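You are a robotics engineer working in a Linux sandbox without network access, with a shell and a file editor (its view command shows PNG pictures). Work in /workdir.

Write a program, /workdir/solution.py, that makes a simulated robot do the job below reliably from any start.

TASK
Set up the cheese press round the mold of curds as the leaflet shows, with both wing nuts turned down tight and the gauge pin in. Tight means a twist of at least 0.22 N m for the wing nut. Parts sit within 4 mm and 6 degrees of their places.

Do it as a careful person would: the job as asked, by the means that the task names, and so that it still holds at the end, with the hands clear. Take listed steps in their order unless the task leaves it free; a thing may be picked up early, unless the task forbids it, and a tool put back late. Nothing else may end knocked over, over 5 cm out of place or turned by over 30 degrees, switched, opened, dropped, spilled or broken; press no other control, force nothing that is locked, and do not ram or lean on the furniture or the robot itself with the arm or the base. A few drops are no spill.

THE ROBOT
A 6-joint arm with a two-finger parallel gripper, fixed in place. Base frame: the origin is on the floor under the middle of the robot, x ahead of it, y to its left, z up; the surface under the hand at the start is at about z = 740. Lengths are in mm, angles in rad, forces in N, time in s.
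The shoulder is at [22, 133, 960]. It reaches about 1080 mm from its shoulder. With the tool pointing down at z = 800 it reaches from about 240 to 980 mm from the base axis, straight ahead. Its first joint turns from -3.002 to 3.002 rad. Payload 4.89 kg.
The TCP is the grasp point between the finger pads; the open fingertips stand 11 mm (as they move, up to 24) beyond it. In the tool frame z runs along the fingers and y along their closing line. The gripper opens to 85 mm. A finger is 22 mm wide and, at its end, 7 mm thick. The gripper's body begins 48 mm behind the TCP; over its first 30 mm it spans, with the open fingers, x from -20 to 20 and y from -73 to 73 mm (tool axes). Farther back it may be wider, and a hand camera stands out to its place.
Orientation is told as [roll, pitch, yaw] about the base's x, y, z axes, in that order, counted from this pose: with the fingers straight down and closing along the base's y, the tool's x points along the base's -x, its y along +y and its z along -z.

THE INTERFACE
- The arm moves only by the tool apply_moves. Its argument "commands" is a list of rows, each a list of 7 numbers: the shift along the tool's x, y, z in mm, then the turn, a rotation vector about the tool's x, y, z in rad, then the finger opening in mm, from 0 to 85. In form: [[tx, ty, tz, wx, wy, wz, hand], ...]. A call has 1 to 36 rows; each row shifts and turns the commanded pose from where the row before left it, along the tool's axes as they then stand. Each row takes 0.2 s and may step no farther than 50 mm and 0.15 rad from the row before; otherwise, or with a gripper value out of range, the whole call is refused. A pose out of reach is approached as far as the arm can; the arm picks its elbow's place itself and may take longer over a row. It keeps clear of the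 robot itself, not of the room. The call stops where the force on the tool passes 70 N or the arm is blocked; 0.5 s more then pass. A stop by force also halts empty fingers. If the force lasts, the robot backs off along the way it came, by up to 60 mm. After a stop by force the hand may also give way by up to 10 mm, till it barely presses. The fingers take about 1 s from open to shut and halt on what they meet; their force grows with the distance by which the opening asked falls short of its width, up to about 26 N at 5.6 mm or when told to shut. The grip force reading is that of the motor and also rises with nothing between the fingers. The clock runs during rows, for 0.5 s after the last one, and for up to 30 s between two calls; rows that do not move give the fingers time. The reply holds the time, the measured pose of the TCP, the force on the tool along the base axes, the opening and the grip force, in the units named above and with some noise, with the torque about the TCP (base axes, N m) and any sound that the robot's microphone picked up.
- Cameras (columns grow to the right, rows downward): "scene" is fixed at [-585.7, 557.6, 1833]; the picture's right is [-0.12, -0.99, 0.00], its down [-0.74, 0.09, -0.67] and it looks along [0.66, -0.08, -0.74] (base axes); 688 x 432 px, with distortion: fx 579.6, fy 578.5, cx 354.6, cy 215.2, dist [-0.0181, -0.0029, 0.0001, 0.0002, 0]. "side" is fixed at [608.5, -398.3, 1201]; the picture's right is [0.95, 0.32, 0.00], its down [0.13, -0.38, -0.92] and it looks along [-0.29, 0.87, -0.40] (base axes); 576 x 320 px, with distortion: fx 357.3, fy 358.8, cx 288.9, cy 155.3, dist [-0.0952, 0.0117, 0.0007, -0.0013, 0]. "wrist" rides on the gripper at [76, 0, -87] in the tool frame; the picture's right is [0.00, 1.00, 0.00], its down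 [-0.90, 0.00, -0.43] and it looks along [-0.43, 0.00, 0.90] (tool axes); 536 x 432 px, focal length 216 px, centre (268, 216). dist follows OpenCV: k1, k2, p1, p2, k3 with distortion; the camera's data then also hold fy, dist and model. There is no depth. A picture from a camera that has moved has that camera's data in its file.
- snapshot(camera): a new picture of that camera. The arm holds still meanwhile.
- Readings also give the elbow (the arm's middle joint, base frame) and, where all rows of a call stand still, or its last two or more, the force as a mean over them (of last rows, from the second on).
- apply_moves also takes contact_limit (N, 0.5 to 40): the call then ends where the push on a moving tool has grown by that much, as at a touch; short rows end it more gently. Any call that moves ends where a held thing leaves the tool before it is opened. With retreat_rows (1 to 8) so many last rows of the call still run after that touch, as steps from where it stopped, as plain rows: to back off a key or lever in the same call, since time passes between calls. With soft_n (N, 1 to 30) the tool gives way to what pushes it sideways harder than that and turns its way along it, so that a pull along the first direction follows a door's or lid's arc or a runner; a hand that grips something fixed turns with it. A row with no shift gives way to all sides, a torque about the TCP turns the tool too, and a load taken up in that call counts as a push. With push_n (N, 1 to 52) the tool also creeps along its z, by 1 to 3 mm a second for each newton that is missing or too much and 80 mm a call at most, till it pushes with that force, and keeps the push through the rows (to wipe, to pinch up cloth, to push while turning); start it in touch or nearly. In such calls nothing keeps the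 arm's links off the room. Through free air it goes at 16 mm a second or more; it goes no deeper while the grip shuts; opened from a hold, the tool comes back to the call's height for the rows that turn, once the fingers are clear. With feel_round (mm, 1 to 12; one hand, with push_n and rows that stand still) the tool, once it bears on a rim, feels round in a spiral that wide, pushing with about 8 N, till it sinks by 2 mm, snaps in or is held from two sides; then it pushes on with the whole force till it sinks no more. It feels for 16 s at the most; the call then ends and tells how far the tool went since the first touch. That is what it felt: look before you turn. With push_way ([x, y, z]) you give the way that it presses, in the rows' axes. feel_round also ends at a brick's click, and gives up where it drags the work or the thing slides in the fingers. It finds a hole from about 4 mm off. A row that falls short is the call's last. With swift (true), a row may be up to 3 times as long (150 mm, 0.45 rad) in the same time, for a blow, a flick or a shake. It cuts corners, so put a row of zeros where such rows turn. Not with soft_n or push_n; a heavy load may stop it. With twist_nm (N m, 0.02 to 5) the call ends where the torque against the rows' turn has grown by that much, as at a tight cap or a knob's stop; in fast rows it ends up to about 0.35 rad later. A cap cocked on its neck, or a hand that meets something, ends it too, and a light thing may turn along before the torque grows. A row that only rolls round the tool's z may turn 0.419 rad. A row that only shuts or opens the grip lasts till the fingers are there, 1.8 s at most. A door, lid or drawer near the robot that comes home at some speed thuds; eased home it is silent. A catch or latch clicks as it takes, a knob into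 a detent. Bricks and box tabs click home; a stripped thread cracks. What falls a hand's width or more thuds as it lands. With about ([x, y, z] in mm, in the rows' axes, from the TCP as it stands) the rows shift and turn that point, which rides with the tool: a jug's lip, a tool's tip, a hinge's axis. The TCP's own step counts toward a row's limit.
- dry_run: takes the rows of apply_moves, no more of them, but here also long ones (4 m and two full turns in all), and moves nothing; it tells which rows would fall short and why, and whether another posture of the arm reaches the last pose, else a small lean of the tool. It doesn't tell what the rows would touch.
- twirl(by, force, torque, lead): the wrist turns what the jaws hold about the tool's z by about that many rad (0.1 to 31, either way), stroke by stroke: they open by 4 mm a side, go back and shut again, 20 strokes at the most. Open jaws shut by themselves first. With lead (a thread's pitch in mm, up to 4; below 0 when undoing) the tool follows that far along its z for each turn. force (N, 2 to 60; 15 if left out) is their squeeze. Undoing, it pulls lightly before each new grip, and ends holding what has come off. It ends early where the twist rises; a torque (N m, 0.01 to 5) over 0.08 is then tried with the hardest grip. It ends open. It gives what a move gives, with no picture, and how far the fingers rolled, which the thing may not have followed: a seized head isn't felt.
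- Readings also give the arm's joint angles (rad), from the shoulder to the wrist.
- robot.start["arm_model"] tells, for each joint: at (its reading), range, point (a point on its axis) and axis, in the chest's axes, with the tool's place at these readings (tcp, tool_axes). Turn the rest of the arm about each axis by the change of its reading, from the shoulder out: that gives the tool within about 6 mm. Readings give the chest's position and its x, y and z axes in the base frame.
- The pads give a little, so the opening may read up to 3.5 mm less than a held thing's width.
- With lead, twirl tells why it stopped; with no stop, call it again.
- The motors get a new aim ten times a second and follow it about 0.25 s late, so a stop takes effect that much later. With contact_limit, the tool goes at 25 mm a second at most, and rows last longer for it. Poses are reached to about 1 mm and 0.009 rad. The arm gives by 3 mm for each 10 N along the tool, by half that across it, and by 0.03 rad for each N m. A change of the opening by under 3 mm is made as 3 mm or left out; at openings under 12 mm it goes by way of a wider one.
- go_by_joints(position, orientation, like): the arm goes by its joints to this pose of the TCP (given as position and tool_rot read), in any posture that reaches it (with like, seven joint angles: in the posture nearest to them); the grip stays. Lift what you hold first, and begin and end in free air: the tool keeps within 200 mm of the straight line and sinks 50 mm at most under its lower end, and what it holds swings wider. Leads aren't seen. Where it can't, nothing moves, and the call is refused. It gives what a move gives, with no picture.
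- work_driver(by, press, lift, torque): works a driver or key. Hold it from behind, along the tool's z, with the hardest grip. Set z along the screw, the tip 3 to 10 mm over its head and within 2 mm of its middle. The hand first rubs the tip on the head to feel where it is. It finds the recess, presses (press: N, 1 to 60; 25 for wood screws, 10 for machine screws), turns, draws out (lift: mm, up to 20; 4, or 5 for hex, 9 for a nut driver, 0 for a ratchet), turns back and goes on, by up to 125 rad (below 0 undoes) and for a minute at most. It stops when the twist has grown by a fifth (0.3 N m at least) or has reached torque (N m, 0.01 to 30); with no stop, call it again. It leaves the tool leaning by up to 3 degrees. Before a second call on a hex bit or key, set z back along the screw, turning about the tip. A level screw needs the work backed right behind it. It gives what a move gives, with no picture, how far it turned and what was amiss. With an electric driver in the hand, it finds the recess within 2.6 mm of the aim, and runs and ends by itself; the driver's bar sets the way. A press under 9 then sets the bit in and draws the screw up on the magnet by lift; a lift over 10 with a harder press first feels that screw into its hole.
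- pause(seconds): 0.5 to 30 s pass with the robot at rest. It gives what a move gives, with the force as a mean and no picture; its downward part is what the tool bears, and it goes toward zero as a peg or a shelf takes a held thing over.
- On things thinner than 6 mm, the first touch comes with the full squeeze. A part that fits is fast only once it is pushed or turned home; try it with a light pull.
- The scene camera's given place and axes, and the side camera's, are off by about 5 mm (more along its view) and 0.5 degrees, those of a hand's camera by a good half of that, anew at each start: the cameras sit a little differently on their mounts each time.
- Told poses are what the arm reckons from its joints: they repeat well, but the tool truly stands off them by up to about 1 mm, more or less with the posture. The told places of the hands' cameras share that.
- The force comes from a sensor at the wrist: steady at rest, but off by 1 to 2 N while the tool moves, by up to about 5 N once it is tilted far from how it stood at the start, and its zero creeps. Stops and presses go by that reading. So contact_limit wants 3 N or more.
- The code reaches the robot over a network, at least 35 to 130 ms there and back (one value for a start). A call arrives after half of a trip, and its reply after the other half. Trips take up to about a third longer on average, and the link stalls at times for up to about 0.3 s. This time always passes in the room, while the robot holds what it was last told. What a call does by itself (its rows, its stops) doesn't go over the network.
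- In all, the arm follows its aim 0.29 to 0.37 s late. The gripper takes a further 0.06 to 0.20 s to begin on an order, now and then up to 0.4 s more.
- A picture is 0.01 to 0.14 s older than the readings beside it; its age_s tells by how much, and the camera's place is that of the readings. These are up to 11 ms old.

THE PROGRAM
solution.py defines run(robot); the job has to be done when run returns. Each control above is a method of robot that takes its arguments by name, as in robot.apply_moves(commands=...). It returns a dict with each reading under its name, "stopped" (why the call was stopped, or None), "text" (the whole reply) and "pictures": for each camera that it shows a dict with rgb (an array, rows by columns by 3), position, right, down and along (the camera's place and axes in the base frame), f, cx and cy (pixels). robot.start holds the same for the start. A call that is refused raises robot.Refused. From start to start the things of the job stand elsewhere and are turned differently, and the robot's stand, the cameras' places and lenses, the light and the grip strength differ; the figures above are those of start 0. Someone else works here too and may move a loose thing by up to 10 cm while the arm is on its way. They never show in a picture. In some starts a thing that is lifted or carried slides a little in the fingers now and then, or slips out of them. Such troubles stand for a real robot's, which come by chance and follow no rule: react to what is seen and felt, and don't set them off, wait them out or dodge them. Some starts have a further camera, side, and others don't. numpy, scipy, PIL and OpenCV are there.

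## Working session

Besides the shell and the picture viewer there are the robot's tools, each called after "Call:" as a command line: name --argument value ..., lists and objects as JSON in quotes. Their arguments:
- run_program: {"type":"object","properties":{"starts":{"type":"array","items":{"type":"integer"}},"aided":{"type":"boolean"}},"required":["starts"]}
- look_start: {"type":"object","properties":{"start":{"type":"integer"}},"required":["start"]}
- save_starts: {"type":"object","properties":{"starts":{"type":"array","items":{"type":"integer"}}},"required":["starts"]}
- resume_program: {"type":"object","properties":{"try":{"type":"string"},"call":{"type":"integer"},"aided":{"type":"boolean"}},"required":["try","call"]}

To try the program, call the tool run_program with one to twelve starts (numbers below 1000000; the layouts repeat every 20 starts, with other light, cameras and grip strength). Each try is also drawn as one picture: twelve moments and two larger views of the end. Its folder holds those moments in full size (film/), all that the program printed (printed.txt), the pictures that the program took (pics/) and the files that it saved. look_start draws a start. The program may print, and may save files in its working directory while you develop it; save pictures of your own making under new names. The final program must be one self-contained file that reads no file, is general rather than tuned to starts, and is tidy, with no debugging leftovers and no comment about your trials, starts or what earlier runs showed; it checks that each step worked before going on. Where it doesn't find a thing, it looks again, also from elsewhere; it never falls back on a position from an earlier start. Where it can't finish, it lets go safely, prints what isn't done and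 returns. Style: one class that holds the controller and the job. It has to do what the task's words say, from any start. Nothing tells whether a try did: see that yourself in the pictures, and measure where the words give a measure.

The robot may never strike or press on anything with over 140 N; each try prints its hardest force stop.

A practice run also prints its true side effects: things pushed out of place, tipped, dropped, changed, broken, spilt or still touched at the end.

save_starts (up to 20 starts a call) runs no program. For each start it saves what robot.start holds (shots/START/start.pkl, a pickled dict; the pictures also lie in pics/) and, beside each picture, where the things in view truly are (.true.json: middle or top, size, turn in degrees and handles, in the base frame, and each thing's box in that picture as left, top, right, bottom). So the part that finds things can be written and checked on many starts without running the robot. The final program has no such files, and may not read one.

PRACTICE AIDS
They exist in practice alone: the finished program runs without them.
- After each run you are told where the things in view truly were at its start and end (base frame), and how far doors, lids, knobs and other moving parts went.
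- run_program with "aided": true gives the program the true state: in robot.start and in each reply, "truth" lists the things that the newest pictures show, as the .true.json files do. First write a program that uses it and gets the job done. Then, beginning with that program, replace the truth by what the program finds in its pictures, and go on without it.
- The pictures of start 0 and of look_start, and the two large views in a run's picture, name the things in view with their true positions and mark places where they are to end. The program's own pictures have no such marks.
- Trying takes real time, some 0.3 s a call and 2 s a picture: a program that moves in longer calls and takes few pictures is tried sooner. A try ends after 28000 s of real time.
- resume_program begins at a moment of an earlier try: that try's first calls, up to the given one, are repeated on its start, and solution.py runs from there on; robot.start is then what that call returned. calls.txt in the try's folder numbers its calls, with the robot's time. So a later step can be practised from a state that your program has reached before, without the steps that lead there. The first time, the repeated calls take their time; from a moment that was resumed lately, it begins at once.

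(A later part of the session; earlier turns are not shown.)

```bash
cd /workdir && cat src/4_*.py src/5_*.py
```

```text
# ---------------------------------------------------------------------------- the arm

SMALLEST = np.r_[1, 1, 1, np.radians([0.5, 0.5, 0.5])]      # the arm's smallest shifts and turns
STANDOFF = 40.0     # from this far the hand has a last look at what it is about to take
HOVER = 26.0        # and from this high above it at the place where that is to go


def arm_pose(arm, joints):
    """The tool's pose at these joint angles, with a point on each joint's axis and the axes."""
    frame, points, axes = arm.chest, [], []
    for point, axis, change in zip(arm.points, arm.axes, joints - arm.at):
        points.append(carry(frame, point))
        axes.append(frame[:3, :3] @ axis)
        rotation = turn(axis * change)
        frame = frame @ pose(point - rotation @ point, rotation)
    return frame @ arm.tool, np.array(points), np.array(axes)


def arm_joints(arm, tool, near):
    """Joint angles close to the given ones that bring the tool to a pose, or None."""
    joints = np.array(near, float)
    for _ in range(30):
        reached, points, axes = arm_pose(arm, joints)
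        rotation = cv2.Rodrigues(tool[:3, :3] @ reached[:3, :3].T)[0].ravel()
        miss = np.r_[(tool[:3, 3] - reached[:3, 3]) / 400, rotation]
        if abs(miss).max() < 1e-3:
            return joints
        rates = np.c_[np.cross(axes, reached[:3, 3] - points) / 400, axes].T
        step = np.linalg.solve(rates.T @ rates + 1e-4 * np.eye(6), rates.T @ miss)
        joints += step / max(1, abs(step).max() / 0.4)
    return None


def arm_balls(arm, joints):
    """Middles and radii of balls that cover the forearm and the wrist."""
    _, points, axes = arm_pose(arm, joints)
    links = [(points[2], points[3] - 120 * axes[2], 42), (points[3] + 160 * axes[3], points[4], 46),
             (points[4], points[5] - 100 * axes[5], 46), (points[5] - 140 * axes[5], points[5], 46)]
    along = np.linspace(0, 1, 9)[:, None]
    return (np.vstack([a + along * (b - a) for a, b, _ in links]),
            np.repeat([radius for _, _, radius in links], len(along)))


def tool_axes(yaw, pitch=0.0, roll=0.0):
    return turn(yaw * Z) @ turn(pitch * Y) @ turn(roll * X) @ DOWN


def poses_between(start, goal, step=40.0, long_way=False):
    """Poses along a straight move, in steps that one row may take."""
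    lean = rotvec(swing(start[:3, 2], goal[:3, 2]))
    twist = rotvec((turn(lean) @ start[:3, :3]).T @ goal[:3, :3])[2]
    twist -= 2 * np.pi * np.sign(twist) * long_way
    shift = goal[:3, 3] - start[:3, 3]
    count = int(np.ceil(max(np.linalg.norm(shift) / step, np.hypot(np.linalg.norm(lean), twist) / 0.14, 1)))
    return [pose(start[:3, 3] + t * shift, turn(t * lean) @ start[:3, :3] @ turn(t * twist * Z))
            for t in np.arange(1, count + 1) / count]


class Setback(Exception):
    """A step went wrong."""



# ---------------------------------------------------------------------------- the controller and the job

class CheesePress:
    """Drives the robot through the leaflet's steps."""

    def __init__(self, robot):
        self.robot, self.reading = robot, robot.start
        model = robot.start["arm_model"]
        self.turning = [i for i, axis in enumerate(model["axis"]) if any(axis)]
        at, limits, points, axes = (np.array(model[key], float)[self.turning]
                                    for key in ("at", "range", "point", "axis"))
        self.arm = SimpleNamespace(
            at=at, limits=limits, points=points, axes=unit(axes),
            chest=pose(robot.start["chest position"], np.transpose(robot.start["chest axes"])),
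            tool=pose(model["tcp"], Rotation.from_matrix(np.transpose(model["tool_axes"])).as_matrix()))
        self.opening = 85.0             # as last asked for
        self.table = 740.0              # the height of the table's top
        self.base = self.mat = None
        self.things = []                # all that is known to stand about
        self.held = self.grip = None    # the thing in the fingers, and its pose in the tool frame
        self.width = 0.0                # the opening that was read on taking it
        self.failed = []                # tool poses of grasps that didn't work
        self.vantages = [(0, 0), (70, 70), (70, -70)]
        self.mount = inverse(self.tool()) @ told_camera(robot.start["pictures"]["wrist"])
        self.mount_error = np.eye(4)

    # ------------------------------------------------------------------------ moving

    def tool(self):
        roll, pitch, yaw = self.reading["tool_rot"]
        return pose(self.reading["position"], tool_axes(yaw, pitch, roll))

    def joints(self):
        return np.array(self.reading["joint angles"], float)[self.turning]

    def force(self):
        return np.array(self.reading.get("mean force", self.reading["ft_force"]))

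    def send(self, poses, rest=0, **options):
        """Runs through poses, then stands still for some rows; tells why the call stopped, if it did."""
        rows, last = [], self.tool()
        for target in poses:
            step = inverse(last) @ target
            rows.append(np.r_[step[:3, 3], rotvec(step), self.opening].round(6).tolist())
            last = target
        rows += [[0.0] * 6 + [float(self.opening)]] * rest
        for first in range(0, len(rows), 36):
            self.reading = self.robot.apply_moves(commands=rows[first:first + 36], **options)
            if self.reading["stopped"]:
                return self.reading["stopped"]
        return None

    def glide(self, goal, step=40.0, **options):
        """A straight move."""
        return self.send(poses_between(self.tool(), goal, step), **options)

    def shift(self, by, step=40.0, **options):
        return self.glide(shifted(self.tool(), by), step, **options)

    def align(self, goal):
        """A short straight move that ends as near its goal as the arm's smallest steps allow."""
        if self.glide(goal, rest=1):
            raise Setback(self.reading["stopped"])
        miss = np.r_[goal[:3, 3] - self.tool()[:3, 3], rotvec(goal @ inverse(self.tool()))]
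        steps = np.round(0.9 * miss / SMALLEST)
        if steps.any():
            self.glide(nudged(self.tool(), steps * SMALLEST))

    def feel(self, by, step=1.0, limit=4.0):
        """A slow move that ends at a touch; tells whether it did."""
        return bool(self.shift(by, step, contact_limit=limit))

    def roll(self, angle, lead=0.0, step=0.4, **options):
        """Lets the fingers move, then rolls the tool about its z, following a thread of this lead."""
        return self.send([self.tool() @ pose(lead * part / (2 * np.pi) * Z, turn(part * Z))
                          for part in np.linspace(0, angle, 2 + int(abs(angle) / step))], **options)

    def set_fingers(self, opening):
        self.opening = float(np.clip(opening, 0, 85))
        self.send([], rest=1)

    def holding(self):
        return self.reading["grip_width"] > self.opening + 1.5

    # ------------------------------------------------------------------------ keeping clear

    def obstacles(self, *ignore):
        """Points on all the things that the arm has to keep off."""
        return np.vstack([[(0, 0, -1e4)]] + [
            carry(thing.pose, thing.part.skin) for thing in self.others(self.held, *ignore)])

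    def others(self, *ignore):
        return [thing for thing in self.things if not any(thing is other for other in ignore)]

    def floor(self, points):
        """The height of the board, the mat or the table under each point."""
        height = np.full(len(points), self.table)
        for thing in (self.mat, self.base):
            local = carry(inverse(thing.pose), points) * (1, 1, 0) - 5 * Z
            height[distance_to(thing.part.solids[:1], local) < 1.0] = thing.pose[2, 3]
        return height

    def headroom(self, tool, opening):
        """How far the hand is above the floor under it."""
        points = carry(tool, hand(round(opening)).skin)
        return (points[:, 2] - self.floor(points)).min()

    def clearance(self, tool, opening, points, grip=None):
        """The narrowest gap between the points and the hand, with its load if a grip is given."""
        near = carry(inverse(tool), points[np.linalg.norm(points - tool[:3, 3], axis=1) < 210])
        gaps = distance_to(hand(round(opening)).solids, near)
        if grip is not None:
            gaps = np.minimum(gaps, distance_to(self.held.part.solids, carry(inverse(grip), near)))
        return gaps.min(initial=60.0)

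    def arm_is_free(self, joints, points, margin=12.0):
        """Whether joint angles are within their limits and keep the arm's links off everything."""
        if not self.within_limits(joints):
            return False
        middles, radii = arm_balls(self.arm, joints)
        lowest = (middles[:, 2] - radii).min() - margin
        high = points[points[:, 2] > lowest]
        return lowest > self.table + MAT and not (len(high) and (cKDTree(high).query(middles)[0] < radii + margin).any())

    def within_limits(self, joints, margin=0.02):
        return joints is not None and bool(
            ((joints > self.arm.limits[:, 0] + margin) & (joints < self.arm.limits[:, 1] - margin)).all()
            and abs(np.sin(joints[4])) > 0.25)

    def posture(self, tool):
        """The joint angles for a pose, elbow up as at the start, or None where it is out of reach."""
        joints = self.arm.at.copy()
        start = arm_pose(self.arm, joints)[0]
        joints[0] += heading(tool[:3, 3]) - heading(start[:3, 3])
        start = arm_pose(self.arm, joints)[0]
        level = pose(tool[:3, 3], swing(start[:3, 2], tool[:3, 2]) @ start[:3, :3])
        for stage in poses_between(start, level, 300)[2::3] + [level]:
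            joints = arm_joints(self.arm, stage, joints)
            if joints is None:
                return None
        joints[5] = (joints[5] + rotvec(inverse(level) @ tool)[2] + np.pi) % (2 * np.pi) - np.pi
        return joints if self.within_limits(joints, 0.1) else None

    def way_to(self, goal, margin=16.0):
        """Poses of a free way to a goal: straight if that will do, else up, across and down."""
        start, points = self.tool(), self.obstacles()
        openings = {round(self.reading["grip_width"])} | (set() if self.held else {round(self.opening)})

        def gap(tool):
            return min(self.clearance(tool, opening, points, self.grip) for opening in openings)

        def free(way):
            joints = self.joints()
            for before, tool in zip([start] + way, way):
                joints = arm_joints(self.arm, tool, joints)
                upright = min(flat_distance(tool[:3, 3], end[:3, 3]) for end in (start, goal)) < 1
                if (not self.arm_is_free(joints, points, 6.0) or gap(tool) < (least if upright else margin)
                        or gap(shifted(tool, (before - tool)[:3, 3] / 2)) < least):
                    return False
            return True

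        least = min(5.0, gap(start) - 1.5, gap(goal) - 1.5)
        for height, long_way in product((125, 190, 260, 310, 370), (False, True)):
            over = [shifted(end, max(0, self.table + height - end[2, 3]) * Z) for end in (start, goal)]
            way = poses_between(*over, long_way=long_way)
            if over[0][2, 3] > start[2, 3]:
                way = poses_between(start, over[0]) + [over[0]] + way
            if over[1][2, 3] > goal[2, 3]:
                way = way + [over[1]] + poses_between(over[1], goal)
            if free(way):
                return way
        return None

    def travel(self, goal):
        """Goes through free air to a pose and comes to rest there."""
        way = self.way_to(goal)
        if way is None:
            raise Setback("no free way for the arm")
        if self.send(way, rest=1):
            raise Setback(self.reading["stopped"])

    # ------------------------------------------------------------------------ looking

    def snap(self, camera="wrist"):
        return self.robot.snapshot(camera=camera)["pictures"][camera]

    def view(self, picture=None):
        """A calibrated view of the hand camera, with the tool's pose at that moment."""
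        picture = self.snap() if picture is None else picture
        told = told_camera(picture)
        tool = told @ inverse(self.mount)
        load = (self.held.part.solids, tool @ self.grip) if self.held else ([], tool)
        view = make_view(picture, told @ self.mount_error,
                         [(hand(round(self.reading["grip_width"])).solids[3:], tool), load])
        view.tool = tool
        return view

    def among(self, views, place, *ignore):
        """The views with the known things around a place in the way."""
        near = [(thing.part.solids, thing.pose) for thing in self.others(self.held, *ignore) + [self.mat]
                if flat_distance(thing.pose[:3, 3], place) < thing.part.radius + 110]
        return [behind(view, near) for view in views]

    def look_at(self, place, spots=((70, 0), (-5, 65), (-5, -65)), lowest=105):
        """Views of a place from above; each spot is where it is to lie along the tool's x and y."""
        if not self.held:
            self.opening = 85.0
        views, points = [], self.obstacles()
        for spot in spots:
            for lift, swerve in product((0, 40, 85, 145), (0, 0.7, -0.7, 1.5, -1.5, 2.3, -2.3)):
                axes = tool_axes(heading(self.base.pose[:3, 1]) + swerve)
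                tool = pose(place + (lowest + lift) * Z - axes @ (*spot, 0), axes)
                if (self.clearance(tool, 85, points, self.grip) > 18
                        and self.arm_is_free(self.posture(tool), points) and self.way_to(tool)):
                    self.travel(tool)
                    views.append(self.view())
                    break
        return views
```

```bash
cd /workdir && cat src/6_*.py src/8_*.py
```

```text
    # ------------------------------------------------------------------------ getting one's bearings

    def spot(self, kind, views, area, floor):
        """The base or the mat as it best suits the views of an area."""
        fits = [fit(PARTS[kind], frame, views, LEVEL, reaches=(4, 3, 2, 1.4, 1))
                for frame in likely_poses(kind, views, area, floor)]
        return max((self.judged(kind, facing_away(frame), views) for frame in fits), key=lambda thing: thing.seen)

    def find_base(self):
        """Finds the base roughly: in the scene camera's picture, or else from above."""
        self.shift(max(0, self.table + 350 - self.tool()[2, 3]) * Z)
        high, area = self.tool(), chart(pose(), (1100, 1100), 4.0)
        for angle in (None, 0, 0.6, -0.6, 1.2, -1.2):
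            if angle is not None:
                self.travel(pose(axes=turn(angle * Z)) @ high)
            picture = self.snap("scene" if angle is None else "wrist")
            self.base = self.spot("base", [make_view(picture, told_camera(picture))], area, self.table + MAT)
            if self.base.sure:
                self.things = [self.base]
                return
        raise Setback("the base is nowhere to be seen")

    def calibrate_camera(self):
        """Finds the base exactly, and on it the hand camera's true pose; returns the views taken."""
        pictures, mounts, away = [], [], heading(self.base.pose[:3, 1])
        self.opening = 85.0
        for yaw, pitch in ((1.5, 0), (-1.5, 0), (0, -0.4), (0, 0.35)):
            self.travel(pose(carry(self.base.pose, (0, -70, 282)), tool_axes(away + yaw, pitch)))
            pictures.append(self.snap())
            mounts.append(inverse(self.tool()) @ told_camera(pictures[-1]))
        mount = np.mean(mounts, axis=0)
        self.mount = pose(mount[:3, 3], Rotation.from_matrix(mount[:3, :3]).as_matrix())
        self.mount_error = np.eye(4)
        views = [self.view(picture) for picture in pictures]
        calibrate_roughly(views)
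        self.base.pose = self.spot("base", views, chart(self.base.pose, (280, 240), 3.0), self.table + MAT).pose
        calibrate(views, self.base)
        if min(agreement(self.base.part, self.base.pose, [view]) for view in views) < 0.5:
            raise Setback("the hand camera's pictures of the base don't agree")
        self.touch_board()
        calibrate(views, self.base)
        self.mount_error = inverse(told_camera(pictures[0])) @ views[0].camera
        return views

    def touch_board(self):
        """Feels how high the base's top is."""
        self.opening = 20.0
        self.travel(pose(carry(self.base.pose, (0, 0, 50)), tool_axes(heading(self.base.pose[:3, 1]))))
        touched = self.feel(-45 * Z)
        top = self.tool()[2, 3] - fingertip(20)
        self.shift(40 * Z)
        if not touched:
            raise Setback("the base's top can't be felt")
        self.base.pose[2, 3], self.table = top, top - BOARD - MAT

    def survey(self, views):
        """Finds the mat and all the parts."""
        mat = self.spot("mat", views, chart(self.base.pose, (560, 320), 4.0), self.table)
        if not mat.sure:
            raise Setback("the mat is nowhere to be seen")
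        self.mat, frame = mat, mat.pose
        self.things.append(make_thing("leaflet", frame @ pose((-110, 195, -MAT), turn(-0.52 * X))))
        views += self.overview()
        self.mat.pose = fit(self.mat.part, frame, views, LEVEL)
        self.search(LARGE + SMALL, views)

    def overview(self):
        """Views of the whole mat and the table round it, each time from other places."""
        self.vantages = self.vantages[1:] + self.vantages[:1]
        return [view for x in (-330, -170, 20, 220, 400)
                for view in self.look_at(carry(self.mat.pose, (x, -70, 0)), self.vantages[-1:], 235)]

    def follow_base(self):
        """Finds the base anew, with all that is on it; tells whether it has moved."""
        before = self.base.pose
        views = self.look_at(before[:3, 3], ((-40, 90), (-40, -90)), 300)
        stack, fits = [thing for thing in self.things if thing.step], []
        for frame in likely_poses("base", views, chart(before, (280, 240), 3.0), self.table + MAT):
            frame = facing_away(frame)
            blockers = [(thing.part.solids, frame @ inverse(before) @ thing.pose) for thing in stack]
            masked = [behind(view, blockers) for view in views]
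            frame = fit(self.base.part, frame, masked, LEVEL)
            fits.append((agreement(self.base.part, frame, masked), frame))
        seen, frame = max(fits, key=lambda item: item[0])
        if seen < 0.35:
            raise Setback("the base is no longer to be seen")
        for thing in stack + [self.base]:
            thing.pose = frame @ inverse(before) @ thing.pose
        return np.linalg.norm(carry(frame, ROD_X * X) - carry(before, ROD_X * X)) > 3

    # ------------------------------------------------------------------------ finding things

    def known(self, kind):
        return [thing for thing in self.things if thing.kind == kind]

    def missing(self, kinds):
        return [kind for kind in kinds if len(self.known(kind)) < sum(step.kind == kind for step in STEPS)]

    def unmasked(self, views):
        """The views without what the known things hide."""
        blockers = [(thing.part.solids, thing.pose) for thing in self.others(self.held) + [self.mat]]
        return [behind(view, blockers) for view in views]

    def best_views(self, views, place, count=4):
        """The nearest of the views that show a place, with the known things in the way."""
        probes = place + grid(10, 10)
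        views = [view for view in self.among(views, place) if visible(view, probes).mean() > 0.5]
        return sorted(views, key=lambda view: np.linalg.norm(view.camera[:3, 3] - place))[:count]

    def judged(self, kind, frame, views):
        """A thing at a pose, with how well the views bear it out."""
        thing = make_thing(kind, frame)
        thing.seen, thing.evidence = agreement(thing.part, frame, views), evidence(thing.part, frame, views)
        if kind in SMALL:
            thing.sure = thing.evidence > 34 and cross_evidence(thing.part, frame, views) > 5
        else:
            thing.sure = thing.seen > (0.6 if kind in BARS else 0.42)
        return thing

    def identify(self, kind, views, guess, reach, rests=None):
        """A thing of this kind as it best suits the views, near a level guess of where it rests.

        It is taken to stand or lie squarely on a floor, unless it plainly leans.
        """
        place, part = guess[:3, 3] * (1, 1, 0), PARTS[kind]
        floors = np.unique(self.floor(place + grid(part.radius + 4, part.radius / 2)))
        guesses = [pose(place, guess[:3, :3]) @ rest for rest in rests or RESTING[kind]]
        frame = best_pose(part, guesses, views, np.vstack([grid(reach, 2.0) + z * Z for z in floors]))
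        free, axis = self.judged(kind, frame, views), frame[:3, 2]
        if abs(axis[2]) > 0.4:
            square, slack = pose((*frame[:2, 3], 0), turn(heading(frame[:3, 0]) * Z)) @ RESTING[kind][0], LEVEL
        else:
            square, slack = pose(frame[:3, 3] * (1, 1, 0), swing(axis, axis * (1, 1, 0)) @ frame[:3, :3]), LYING
            square[2, 3] = -carry(square, part.skin)[:, 2].min()
        squares = [fit(part, shifted(square, z * Z), views, slack, turn(heading(axis) * Z))
                   for z in floors if free.evidence > 10]
        if kind == "spring":
            squares = [frame for frame in squares if slack is LEVEL] + [
                fit(part, lying_spring(views, place + z * Z), views, (0.3, 0.3, 0.01, 1e-3, 1e-3, 0.01)) for z in floors]
        return max([free] + [self.judged(kind, frame, views) for frame in squares],
                   key=lambda thing: thing.evidence * (0.8 if thing is free else 1))

    def scan_large(self, views, area):
        """Takes note of the missing parts that the views show standing upright in an area."""
        for kind in self.missing(LARGE + ("pin",)):
            found = []
            for guess in likely_poses(kind, self.unmasked(views), area, self.table + MAT, 6):
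                near = self.best_views(views, guess[:3, 3] + 8 * Z)
                if len(near) > 1:
                    found.append(self.identify(kind, near, guess, 10, RESTING[kind][:1] * (kind == "pin")))
            found = [thing for thing in found if thing.sure]
            if found:
                self.things.append(max(found, key=lambda thing: thing.seen))
                if kind == "pin" and not self.known("stand"):
                    self.things.append(make_thing("stand", pose(carry(self.things[-1].pose, -66 * Z))))

    def leads(self, views, area):
        """Places where the views show something small that isn't known, or not by the time it comes up."""
        z = self.floor(area.cells.reshape(-1, 3)).reshape(area.cells.shape[:2]) + 6
        for place in likely_places(self.unmasked(views), area, z):
            if np.linalg.norm(self.obstacles() - place, axis=1).min() > 9:
                yield place

    def scan(self, views, place):
        """Takes note of the missing parts that close views show around a place."""
        self.scan_large(views, chart(pose(place), (230, 230)))
        for lead in islice(self.leads(views, chart(pose(place, self.mat.pose[:3, :3]), (135, 135), 3.0)), 8):
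            near = self.best_views(views, lead)
            if self.missing(SMALL) and len(near) > 1:
                kinds = [kind for kind in SMALL if kind != "pin" or self.missing([kind])]
                best = max((self.identify(kind, near, pose(lead), 8) for kind in kinds),
                           key=lambda thing: thing.evidence)
                self.things += [best] * bool(best.sure)

    def search(self, kinds, views):
        """Follows up an overview with close looks, till no part of these kinds is missing."""
        area, visited = chart(self.mat.pose @ pose(-40 * Y), (540, 210), 3.0), []
        self.scan_large(views, area)
        for place in self.leads(views, area):
            if not self.missing(kinds):
                return
            if all(flat_distance(place, other) > 25 for other in visited):
                visited.append(place)
                close = self.look_at(place)
                if len(close) > 1:
                    self.scan(close, place)

    def find(self, kind):
        """A part of this kind that is still to be placed, just as it lies now."""
        for _ in range(4):
            if all(thing.step for thing in self.known(kind)):
                self.search([kind], self.overview())
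            old = next((thing for thing in self.known(kind) if not thing.step), None)
            if old is None:
                break
            place = old.pose[:3, 3]
            views = self.look_at(place)
            self.things = self.others(old)
            if len(views) > 1:
                near = self.among(views, place)
                guess = pose(place, turn(heading(old.pose[:3, 0]) * Z))
                for thing in (self.identify(kind, near, guess, 6),
                              self.judged(kind, fit(old.part, old.pose, near), near)):
                    if thing.sure:
                        self.things.append(thing)
                        return thing
                self.scan(views, place)
        raise Setback(f"the {kind} is nowhere to be seen")

    # ------------------------------------------------------------------------ tightening

    def stroke(self, nut):
        """Pinches a nut's hub and turns it by half a turn, or till it is tight.

        Near its seat it goes slowly, as there the pads slip on the hub and then drive the wings.
        """
        zero, first = self.reading["torque"][2], self.joints()[5]
        last = min(first + np.pi, self.arm.limits[5, 1] - 0.15)
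        stiff = nut.stiff or nut.turned + last - first > RUN + 0.2
        self.opening, twist, creep = HUB - 8, 0.0, 0
        if not stiff:
            stiff = bool(self.roll(last - first, PITCH, twist_nm=0.15 if nut.turned < RUN / 2 else 0.4))
        while stiff and twist < TIGHT and self.joints()[5] < last - 0.03 and self.holding():
            if creep:
                self.roll(0.02)
                creep -= 1
            elif self.roll(min(0.8, last - self.joints()[5]), PITCH, 0.025, twist_nm=max(0.15, 0.4 - twist)):
                creep = 6
            twist = self.reading["torque"][2] - zero
        cocked = twist >= TIGHT and nut.turned < RUN / 2
        if cocked:
            self.roll(max(-1.5, -2.9 - self.joints()[5]))
        angle = self.joints()[5] - first
        nut.turned, nut.stiff, nut.tight = nut.turned + angle, twist > 0.1, twist >= TIGHT and not cocked
        nut.pose = nudged(nut.pose, np.r_[0, 0, -PITCH * angle / (2 * np.pi), 0, 0, -angle])
        nut.pose[2, 3] = max(nut.pose[2, 3], self.base.pose[2, 3] + ROD_TOP)
        if cocked:
            raise Setback("the nut jams on its thread")

    def turn_down(self, nut):
        """Turns a nut down by six half turns at most, so that the other one can keep up with it."""
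        place = nut.pose[:3, 3] + (fingertip(HUB) + 13) * Z
        tools = [pose(place, tool_axes(heading(side * nut.pose[:3, 0]))) for side in (1, -1)]
        tool = min(tools, key=lambda tool: np.inf if self.posture(tool) is None else self.posture(tool)[5])
        self.opening = 48.0
        self.travel(tool)
        self.align(tool)
        if self.feel(-18 * Z, 3.0, 5.0):
            raise Setback("something is in the way of the fingers")
        for left in range(5, -1, -1):
            self.stroke(nut)
            there, self.opening = self.holding(), 48.0
            if nut.tight or not there or not left or self.joints()[5] < 0.15:
                break
            self.roll(-np.pi)
        self.set_fingers(48)
        self.shift(30 * Z)
        if not there and not self.follow_base() or nut.turned > 1.6 * RUN and not nut.tight:
            nut.step = None
            raise Setback("the nut hasn't taken hold on its rod")

    # ------------------------------------------------------------------------ the job

    def recover(self):
        """Frees the hand after a setback."""
        tool = self.tool()
        if self.held and self.holding():
            self.shift(10 * Z, 5.0)
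            return self.lay_aside()
        if self.held:
            place = carry(tool, self.grip[:3, 3])
            place[2] = self.floor(place[None])[0]
            self.held.pose = pose(place) @ RESTING[self.held.kind][0]
            self.held = self.grip = None
        self.set_fingers(max(self.opening, self.reading["grip_width"] + 6))
        self.feel(-30 * tool[:3, 2], 5.0, 10.0)

    def steps_left(self):
        done = [thing.step for thing in self.things]
        return [step for step in STEPS if step not in done]

    def advance(self):
        """Does the next thing that is due."""
        step, loose = self.steps_left()[0], [nut for nut in self.known("nut") if not nut.tight]
        if self.mat is None:
            self.find_base()
            self.survey(self.calibrate_camera())
        elif step.kind == "pin" and loose:
            self.turn_down(min(loose, key=lambda nut: nut.turned))
        else:
            self.install(step)

    def give_up(self, reason):
        """Lets go safely and tells what isn't done."""
        with suppress(Setback, self.robot.Refused):
            self.recover()
        if self.held:
            self.feel(-400 * Z, 3.0, 5.0)
            self.let_go()
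        left = [step.kind for step in self.steps_left()]
        print(f"Not finished, as {reason}. Not in place: {', '.join(left)}."
              + " The wing nuts are not tight." * (sum(nut.tight for nut in self.known("nut")) < 2))

    def work(self):
        """Goes through the leaflet; after a setback the step is tried anew."""
        setbacks, troubled = Counter(), False
        while self.steps_left():
            stage = len(self.steps_left())
            try:
                if troubled:
                    self.recover()
                self.advance()
                troubled = False
            except (Setback, self.robot.Refused) as setback:
                setbacks[stage], troubled = setbacks[stage] + 1, True
                if setbacks[stage] > 7:
                    self.give_up(setback)
                    break
        self.shift(max(0, self.table + 380 - self.tool()[2, 3]) * Z)


def run(robot):
    CheesePress(robot).work()
```

```bash
cd /workdir && cat src/7_*.py
```

```text
    # ------------------------------------------------------------------------ taking things

    def grasps(self, thing):
        """The free ways to take a thing, best first."""
        everything, found = self.obstacles(thing), []
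        points = everything[np.linalg.norm(everything - thing.pose[:3, 3], axis=1) < 260]
        small = thing.kind in SMALL
        for way, twist in product(PINCHES[thing.kind], np.radians(np.arange(-180, 180, 15)) if small else [0]):
            frame = thing.pose @ way.frame @ pose(axes=turn(twist * Y))
            slope = np.arcsin(np.clip(frame[2, 1], -1, 1))
            skew = np.clip(slope, -0.33, 0.33) if thing.kind == "nut" and way.direct else 0.0
            axes = turn(skew * unit(np.cross(Z, frame[:3, 1]))) @ frame[:3, :3]
            lean = angle_between(axes[:, 2], -Z)
            lying_nut = thing.kind == "nut" and way.direct and thing.pose[2, 2] < 0.5
            if lean > (0.14 if lying_nut else 0.85) or small and abs(slope - skew) > 0.45:
                continue
            if lying_nut:
                axes = swing(axes[:, 2], -Z) @ axes
            for aside, play in product((0, 4, -4) if small else [0], (12, 7)):
                beyond = way.depth + way.width / 2 * abs(np.sin(skew))
                tool = pose(frame[:3, 3] - axes @ (aside, 0, fingertip(way.width) - beyond), axes)
                openings = (way.width, way.width + play)
                short = max(0, 0.6 - min(self.headroom(tool, w) for w in openings)) / np.cos(lean)
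                if short > way.depth - 0.3:
                    continue
                tool = tool @ pose(-short * Z)
                gap = min(self.clearance(tool @ pose(-back * Z), openings[1], points) for back in (0, 20))
                if gap > 1.0:
                    cost = (lean + 0.7 * abs(twist) * way.direct + 0.25 * max(0, 3 - way.depth + short)
                            + 0.2 * max(0, 6 - gap) + 0.03 * max(0, 18 - gap) + 0.03 * abs(aside) + 0.15 * (play < 12)
                            + 0.02 * abs(way.frame[0, 3]) * (thing.kind in BARS)
                            + 0.05 * angle_between(-axes[:, 0], tool[:3, 3] * (1, 1, 0))
                            + sum(abs((tool - other) * (20, 20, 20, 1)).max() < 5 for other in self.failed))
                    found.append(SimpleNamespace(tool=tool, width=way.width, opening=openings[1],
                                                 direct=way.direct, cost=cost))
        for grasp in sorted(found, key=lambda grasp: grasp.cost):
            before = grasp.tool @ pose(-STANDOFF * Z)
            if (self.clearance(before, grasp.opening, points) > 1.0
                    and all(self.arm_is_free(self.posture(tool), everything) for tool in (grasp.tool, before))):
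                yield grasp

    def pick(self, thing, grasp):
        """Takes a thing, after a last look at it, and lifts it a little."""
        self.failed.append(grasp.tool)
        self.opening = grasp.opening
        self.travel(grasp.tool @ pose(-STANDOFF * Z))
        views = self.among([self.view()], thing.pose[:3, 3], thing)
        frame = fit(thing.part, thing.pose, views, (2, 2, 0.1, 0.01, 0.01, 0.03))
        if agreement(thing.part, frame, views) < 0.25 or flat_distance(frame[:3, 3], thing.pose[:3, 3]) > 3:
            raise Setback(f"the {thing.kind} is no longer where it was")
        goal, thing.pose = frame @ inverse(thing.pose) @ grasp.tool, frame
        self.reach(goal, grasp)
        self.set_fingers(grasp.width - 9)
        if not -3.6 < self.reading["grip_width"] - grasp.width < 2.5:
            raise Setback(f"the {thing.kind} is not properly between the fingers")
        tool = self.tool()
        squared = pose(tool[:3, 3], swing(tool[:3, 1], goal[:3, 1]) @ tool[:3, :3])
        self.held, self.grip, self.width = thing, inverse(squared) @ frame, self.reading["grip_width"]
        self.grip[1, 3] = (inverse(goal) @ frame)[1, 3]
        if self.feel(30 * Z, 10.0, 15.0):
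            if self.holding():
                self.glide(tool)
                self.let_go()
            raise Setback(f"the {thing.kind} doesn't come along")
        self.failed.pop()

    def reach(self, goal, grasp):
        """Brings the open fingers gently round a thing; where they have to go low, they feel for the floor."""
        room, shut = self.headroom(goal, grasp.opening), self.headroom(goal, grasp.width)
        low = shut < 1.5
        if not self.feel(carry(goal, -9 * Z) - self.tool()[:3, 3], 3.0, 5.0):
            self.align(goal @ pose(-7 * Z))
            touched = self.feel(7 * goal[:3, 2]) or low and self.feel(-(room + 3) * Z)
            if (goal[:3, 3] - self.tool()[:3, 3]) @ goal[:3, 2] < 2.5:
                if touched or low:
                    self.shift((room - shut + 0.5) * Z)
                return
        raise Setback("something is in the way of the fingers")

    def take(self, step):
        """Gets a step's part into the fingers, in a grip from which it can be put in its place."""
        for _ in range(4):
            thing = self.find(step.kind)
            grasps, slot = list(islice(self.grasps(thing), 40)), self.slot(step)
            if not grasps:
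                self.things = self.others(thing) + [thing]
                raise Setback(f"the {thing.kind} can't be got at")
            for grasp in [grasp for grasp in grasps if grasp.direct][:12]:
                if self.placings(thing, inverse(grasp.tool) @ thing.pose, grasp.width, slot):
                    return self.pick(thing, grasp)
            self.pick(thing, grasps[0])
            self.lay_aside()
        raise Setback(f"no grip on the {step.kind} would do")

    def let_go(self, play=12.0, back=35.0):
        """Opens the fingers and draws them back."""
        thing, tool = self.held, self.tool()
        thing.pose = tool @ self.grip
        self.held = self.grip = None
        self.set_fingers(self.width + play)
        self.shift(-back * tool[:3, 2], 12.0)

    def lay_aside(self):
        """Lays the held thing on a free spot of the mat, where it is easy to take again."""
        thing, points = self.held, self.obstacles()
        now = self.tool() @ self.grip
        axis = now[:3, 2]
        upright = axis[2] > 0.8 or axis[2] < -0.8 and thing.kind in REVERSIBLE or thing.kind not in SMALL
        axes = swing(axis, Z * np.sign(axis[2]) if upright else axis * (1, 1, 0)) @ now[:3, :3]
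        margin = min(thing.part.radius + 25, 140)
        spots = chart(self.mat.pose, (420 - margin, 160 - margin), 20.0).cells.reshape(-1, 3)
        room = cKDTree(points[:, :2]).query(spots[:, :2])[0] - thing.part.radius
        merit = np.minimum(room, 70) - 0.03 * np.linalg.norm(spots - now[:3, 3], axis=1)
        for spot, swerve in product(spots[np.argsort(-merit)[:30]], (0, 0.8, -0.8, 1.6, -1.6, 2.4, -2.4, 3.1)):
            front = (axes @ inverse(self.grip)[:3, :3])[:, 0] if upright else axes[:, 2]
            laid = pose(spot, turn((heading(-spot) - heading(front) + swerve) * Z) @ axes)
            tool = shifted(laid, (spot[2] - carry(laid, thing.part.skin)[:, 2].min()) * Z) @ inverse(self.grip)
            over = shifted(tool, (10 + max(0, -self.headroom(tool, self.width))) * Z)
            if (self.clearance(tool, self.width + 12, points, self.grip) > 8
                    and self.arm_is_free(self.posture(tool), points) and self.way_to(over)):
                self.travel(over)
                self.feel(-16 * Z)
                self.shift(Z)
                return self.let_go()
        raise Setback(f"no free spot for the {thing.kind}")

    # ------------------------------------------------------------------------ putting things in place

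    def slot(self, step):
        """Where a step's part is to sit: as near the middle as the things that guide it allow."""
        guides = self.known(step.guide)
        if step.guide == "rod":
            guides = [make_thing("rod", self.base.pose @ pose((x, 0, ROD_TOP)))
                      for x in ([step.x] if step.x else [-ROD_X, ROD_X])]
        ideal = self.base.pose @ pose((step.x, 0, step.height))
        off = (np.mean([guide.pose[:3, 3] for guide in guides], axis=0) - ideal[:3, 3]) * (1, 1, 0)
        off -= unit(off) * min(0.5, np.linalg.norm(off))
        return SimpleNamespace(pose=shifted(ideal, off), drop=step.drop, guides=guides)

    def placings(self, thing, grip, width, slot):
        """Tool poses that bring a thing in this grip down to a slot, best first.

        Each comes with how far above its seat the thing has to be let go.
        """
        points, found = self.obstacles(thing), []
        spins = (0, np.pi) if thing.kind in BARS else np.radians(np.arange(0, 360, 15))
        flips = (0, np.pi) if thing.kind in REVERSIBLE else (0,)
        for spin, flip in product(spins, flips):
            tool = slot.pose @ pose(axes=turn(spin * Z) @ turn(flip * X)) @ inverse(grip)
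            joints = self.posture(tool) if tool[2, 2] < 0.25 else None
            if joints is None or self.posture(shifted(tool, (slot.drop + HOVER) * Z)) is None:
                continue
            for short in np.arange(0, max(1, slot.drop - 22), 3.0):
                raised = shifted(tool, short * Z)
                gap = min(self.clearance(raised, w, points) for w in (width, width + 12))
                if gap > 0.8 and self.arm_is_free(arm_joints(self.arm, raised, joints), points):
                    cost = (0.03 * short + 0.05 * max(0, 10 - gap) + angle_between(tool[:3, 2], -Z)
                            + 0.1 * np.abs(joints - self.joints()).max() + np.cos(joints[4]) ** 2)
                    found.append(SimpleNamespace(tool=tool, short=short, cost=cost))
                    break
        return sorted(found, key=lambda placing: placing.cost)

    def study_grip(self, view):
        """How the held thing sits in the fingers, and whether it has slid there."""
        part, frame, views = self.held.part, view.tool @ self.grip, [behind(view, [], 1)]
        axes = view.tool[:3, :3]
        kept = fit(part, frame, views, (1.0, 0.3, 0.1, 0.01, 0.01, 0.01), axes)
        shifts, rough = grid(12, 1.0)[:, [0, 2, 1]] @ axes.T, []
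        for angle in np.arange(-0.5, 0.51, 0.1):
            swung = view.tool @ pose(axes=turn(angle * Y)) @ self.grip
            swung = shifted(swung, (frame - swung)[:3, 3] * (self.held.kind in SMALL))
            scores = sweep(part, swung, views, shifts, 1.3) - 0.004 * np.linalg.norm(shifts, axis=1)
            rough.append((scores.max() - 0.05 * abs(angle), shifted(swung, shifts[scores.argmax()])))
        slid = fit(part, max(rough, key=lambda item: item[0])[1], views, (3, 0.3, 3, 0.01, 0.1, 0.01), axes)
        has_slid = agreement(part, slid, views) > agreement(part, kept, views) + 0.12
        return inverse(view.tool) @ (slid if has_slid else kept), has_slid

    def study_slot(self, slot, view):
        """Corrects a slot by the edges that are to guide the held thing, as seen from above."""
        was, now = [guide.pose[:3, 3] for guide in slot.guides], []
        for guide in slot.guides:
            views = self.among([view], guide.pose[:3, 3], self.base, guide)
            frame = fit(guide.part, guide.pose, views, (1, 1, 0.05, 1e-3, 1e-3, 0.003))
            trusted = view.tool[2, 2] < -0.7 and agreement(guide.part, frame, views) > 0.3
            now.append((frame if trusted else guide.pose)[:3, 3])
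        spin = heading(now[-1] - now[0]) - heading(was[-1] - was[0]) if len(now) > 1 else 0.0
        slot.pose = nudged(slot.pose, np.r_[np.mean(now, 0) - np.mean(was, 0), 0, 0, spin])

    def shows_press(self, view):
        """Whether a view shows the base and all that is on it where they were."""
        stack = [self.base] + [thing for thing in self.things if thing.step]
        return sum(evidence(thing.part, thing.pose, self.among([view], thing.pose[:3, 3], thing))
                   for thing in stack) > 0

    def aim(self, step):
        """Carries the held thing over its slot; returns that slot and the placing that fits what is seen."""
        thing, followed = self.held, False
        for _ in range(4):
            slot = self.slot(step)
            placing = next(iter(self.placings(thing, self.grip, self.width, slot)), None)
            if placing is None:
                break
            own = inverse(slot.pose) @ placing.tool @ self.grip
            hover = shifted(placing.tool, (slot.drop + HOVER) * Z + 32 * placing.tool[:3, 1] * (thing.kind in BARS))
            over_rods = self.base.pose[2, 3] + ROD_TOP + 15 - carry(hover @ self.grip, thing.part.skin)[:, 2].min()
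            for lift in (over_rods, 0) if over_rods > 15 else (0,):
                self.travel(shifted(hover, lift * Z))
                view = self.view()
                grip, has_slid = self.study_grip(view)
                if has_slid:
                    self.grip = grip
                    break
                if not followed and not self.shows_press(view):
                    self.follow_base()
                    followed = True
                    break
            else:
                self.study_slot(slot, view)
                self.grip, placing.tool = grip, slot.pose @ own @ inverse(grip)
                return slot, placing
        raise Setback(f"the {thing.kind} can't be brought to its place")

    def tap(self, seated, start, end):
        """Comes down over a pose, from one height above it toward another, till it touches.

        Returns the height that is left, and the way that the touch has pushed the hand aside.
        """
        rise = seated[2, 3] + start - self.tool()[2, 3]
        if rise > 1:
            self.shift(rise * Z)
        self.align(shifted(seated, start * Z))
        tool, force, depths = self.tool(), self.force(), [1]
        while depths[-1] < start - end - 0.5:
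            depths.append(depths[-1] + (2 if 8 < depths[-1] < start - end - 8 else 1))
        self.send([shifted(tool, -depth * Z) for depth in depths], contact_limit=4.0)
        aside = (self.tool() - tool)[:3, 3] + 0.15 * (self.force() - force)
        return self.tool()[2, 3] - seated[2, 3], aside[:2]

    def lower(self, slot, placing):
        """Feels the held thing's way down to its seat, by taps at the likeliest places."""
        kind, seated = self.held.kind, placing.tool
        rim, end, enough = slot.drop, placing.short or -1.5, placing.short + min(2, slot.drop / 2)
        self.align(shifted(seated, (rim + 12) * Z))
        if kind == "nut":       # it sinks so little that the rod's tip has to be felt first
            rim = self.tap(shifted(seated, 4.5 * seated[:3, 1]), rim + 6, rim - 7)[0]
            end, enough = rim - 5, rim - 2
        spins = np.array([-1, 0, 1] if kind in BARS else [0])
        taps = np.vstack([grid(3.3, 1.0) + (*(seated[:2, 3].round() - seated[:2, 3]), spin) for spin in spins])
        holes = np.vstack([grid(3.6, 0.5) + spin * Z for spin in np.unique(np.r_[spins, spins / 2])])
        apart = holes - taps[:, None]
        misses = np.linalg.norm(apart[..., :2], axis=2) + 0.8 * abs(apart[..., 2])
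        chances = np.exp(-0.5 * ((holes / (1.3, 1.3, 0.7)) ** 2).sum(1))
        start, tried, patience = rim + 4, [], 6
        while len(tried) < 24 and patience:
            best = (np.exp(-(misses / 0.9) ** 2) @ chances).argmax()
            tool = nudged(seated, np.r_[taps[best, :2], 0, 0, 0, taps[best, 2] * SMALLEST[5]])
            left, aside = self.tap(tool, start, end)
            if left <= enough or not self.holding():
                return
            tried.append((left, tool))
            chances *= 1 - 0.95 * np.exp(-(misses[best] / 1.0) ** 4)
            if np.linalg.norm(aside) > 0.45:
                chances *= np.where(apart[best, :, :2] @ aside > 0, 1, 0.3)
            if rim - left > min(slot.drop / 4, 4):
                chances *= np.where(misses[best] < 1.7, 1, 0.02)
            patience -= patience < 6 or rim - left > min(slot.drop / 4, 4) or slot.drop < 4
            start = min(left + 4, rim + 4)
        if patience == 6:
            raise Setback(f"the {kind} doesn't go in")
        self.tap(min(tried, key=lambda item: item[0])[1], start, end)

    def check(self, thing, slot):
        """Looks whether a thing that was let go has come to rest in its slot."""
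        place = slot.pose[:3, 3]
        views = self.among(self.look_at(place, ((0, 55), (0, -55))), place, thing)
        if not views:
            raise Setback(f"the {thing.kind} can't be looked at")
        spins = np.arange(0, np.pi, 0.26) if thing.kind == "nut" else [0]
        seat = pose(place, levelled(thing.pose)[:3, :3])
        fits = [fit(thing.part, seat @ pose(axes=turn(spin * Z)), views, (1.5, 1.5, 0.7, 0.02, 0.02, 0.3))
                for spin in spins]
        caught = [fit(thing.part, shifted(seat, z * Z), views, (2, 2, 2, 0.1, 0.1, 0.3))
                  for z in np.arange(6, slot.drop + 4, 4.0)]
        scores = [agreement(thing.part, frame, views) for frame in fits] + [
            agreement(thing.part, frame, views) - 0.1 for frame in caught]
        thing.pose = (fits + caught)[np.argmax(scores)]
        off = thing.pose[:3, 3] - place
        if max(scores) < 0.3 or np.hypot(*off[:2]) > 3 or abs(off[2]) > 3:
            raise Setback(f"the {thing.kind} is not in its place")
        thing.pose = levelled(shifted(thing.pose, -off[2] * Z))

    def install(self, step):
        """Does one of the leaflet's steps."""
        self.take(step)
        thing = self.held
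        slot, placing = self.aim(step)
        self.lower(slot, placing)
        self.let_go()
        self.check(thing, slot)
        thing.step, thing.turned = step, 0.0
        if thing.kind == "nut":
            self.turn_down(thing)
```

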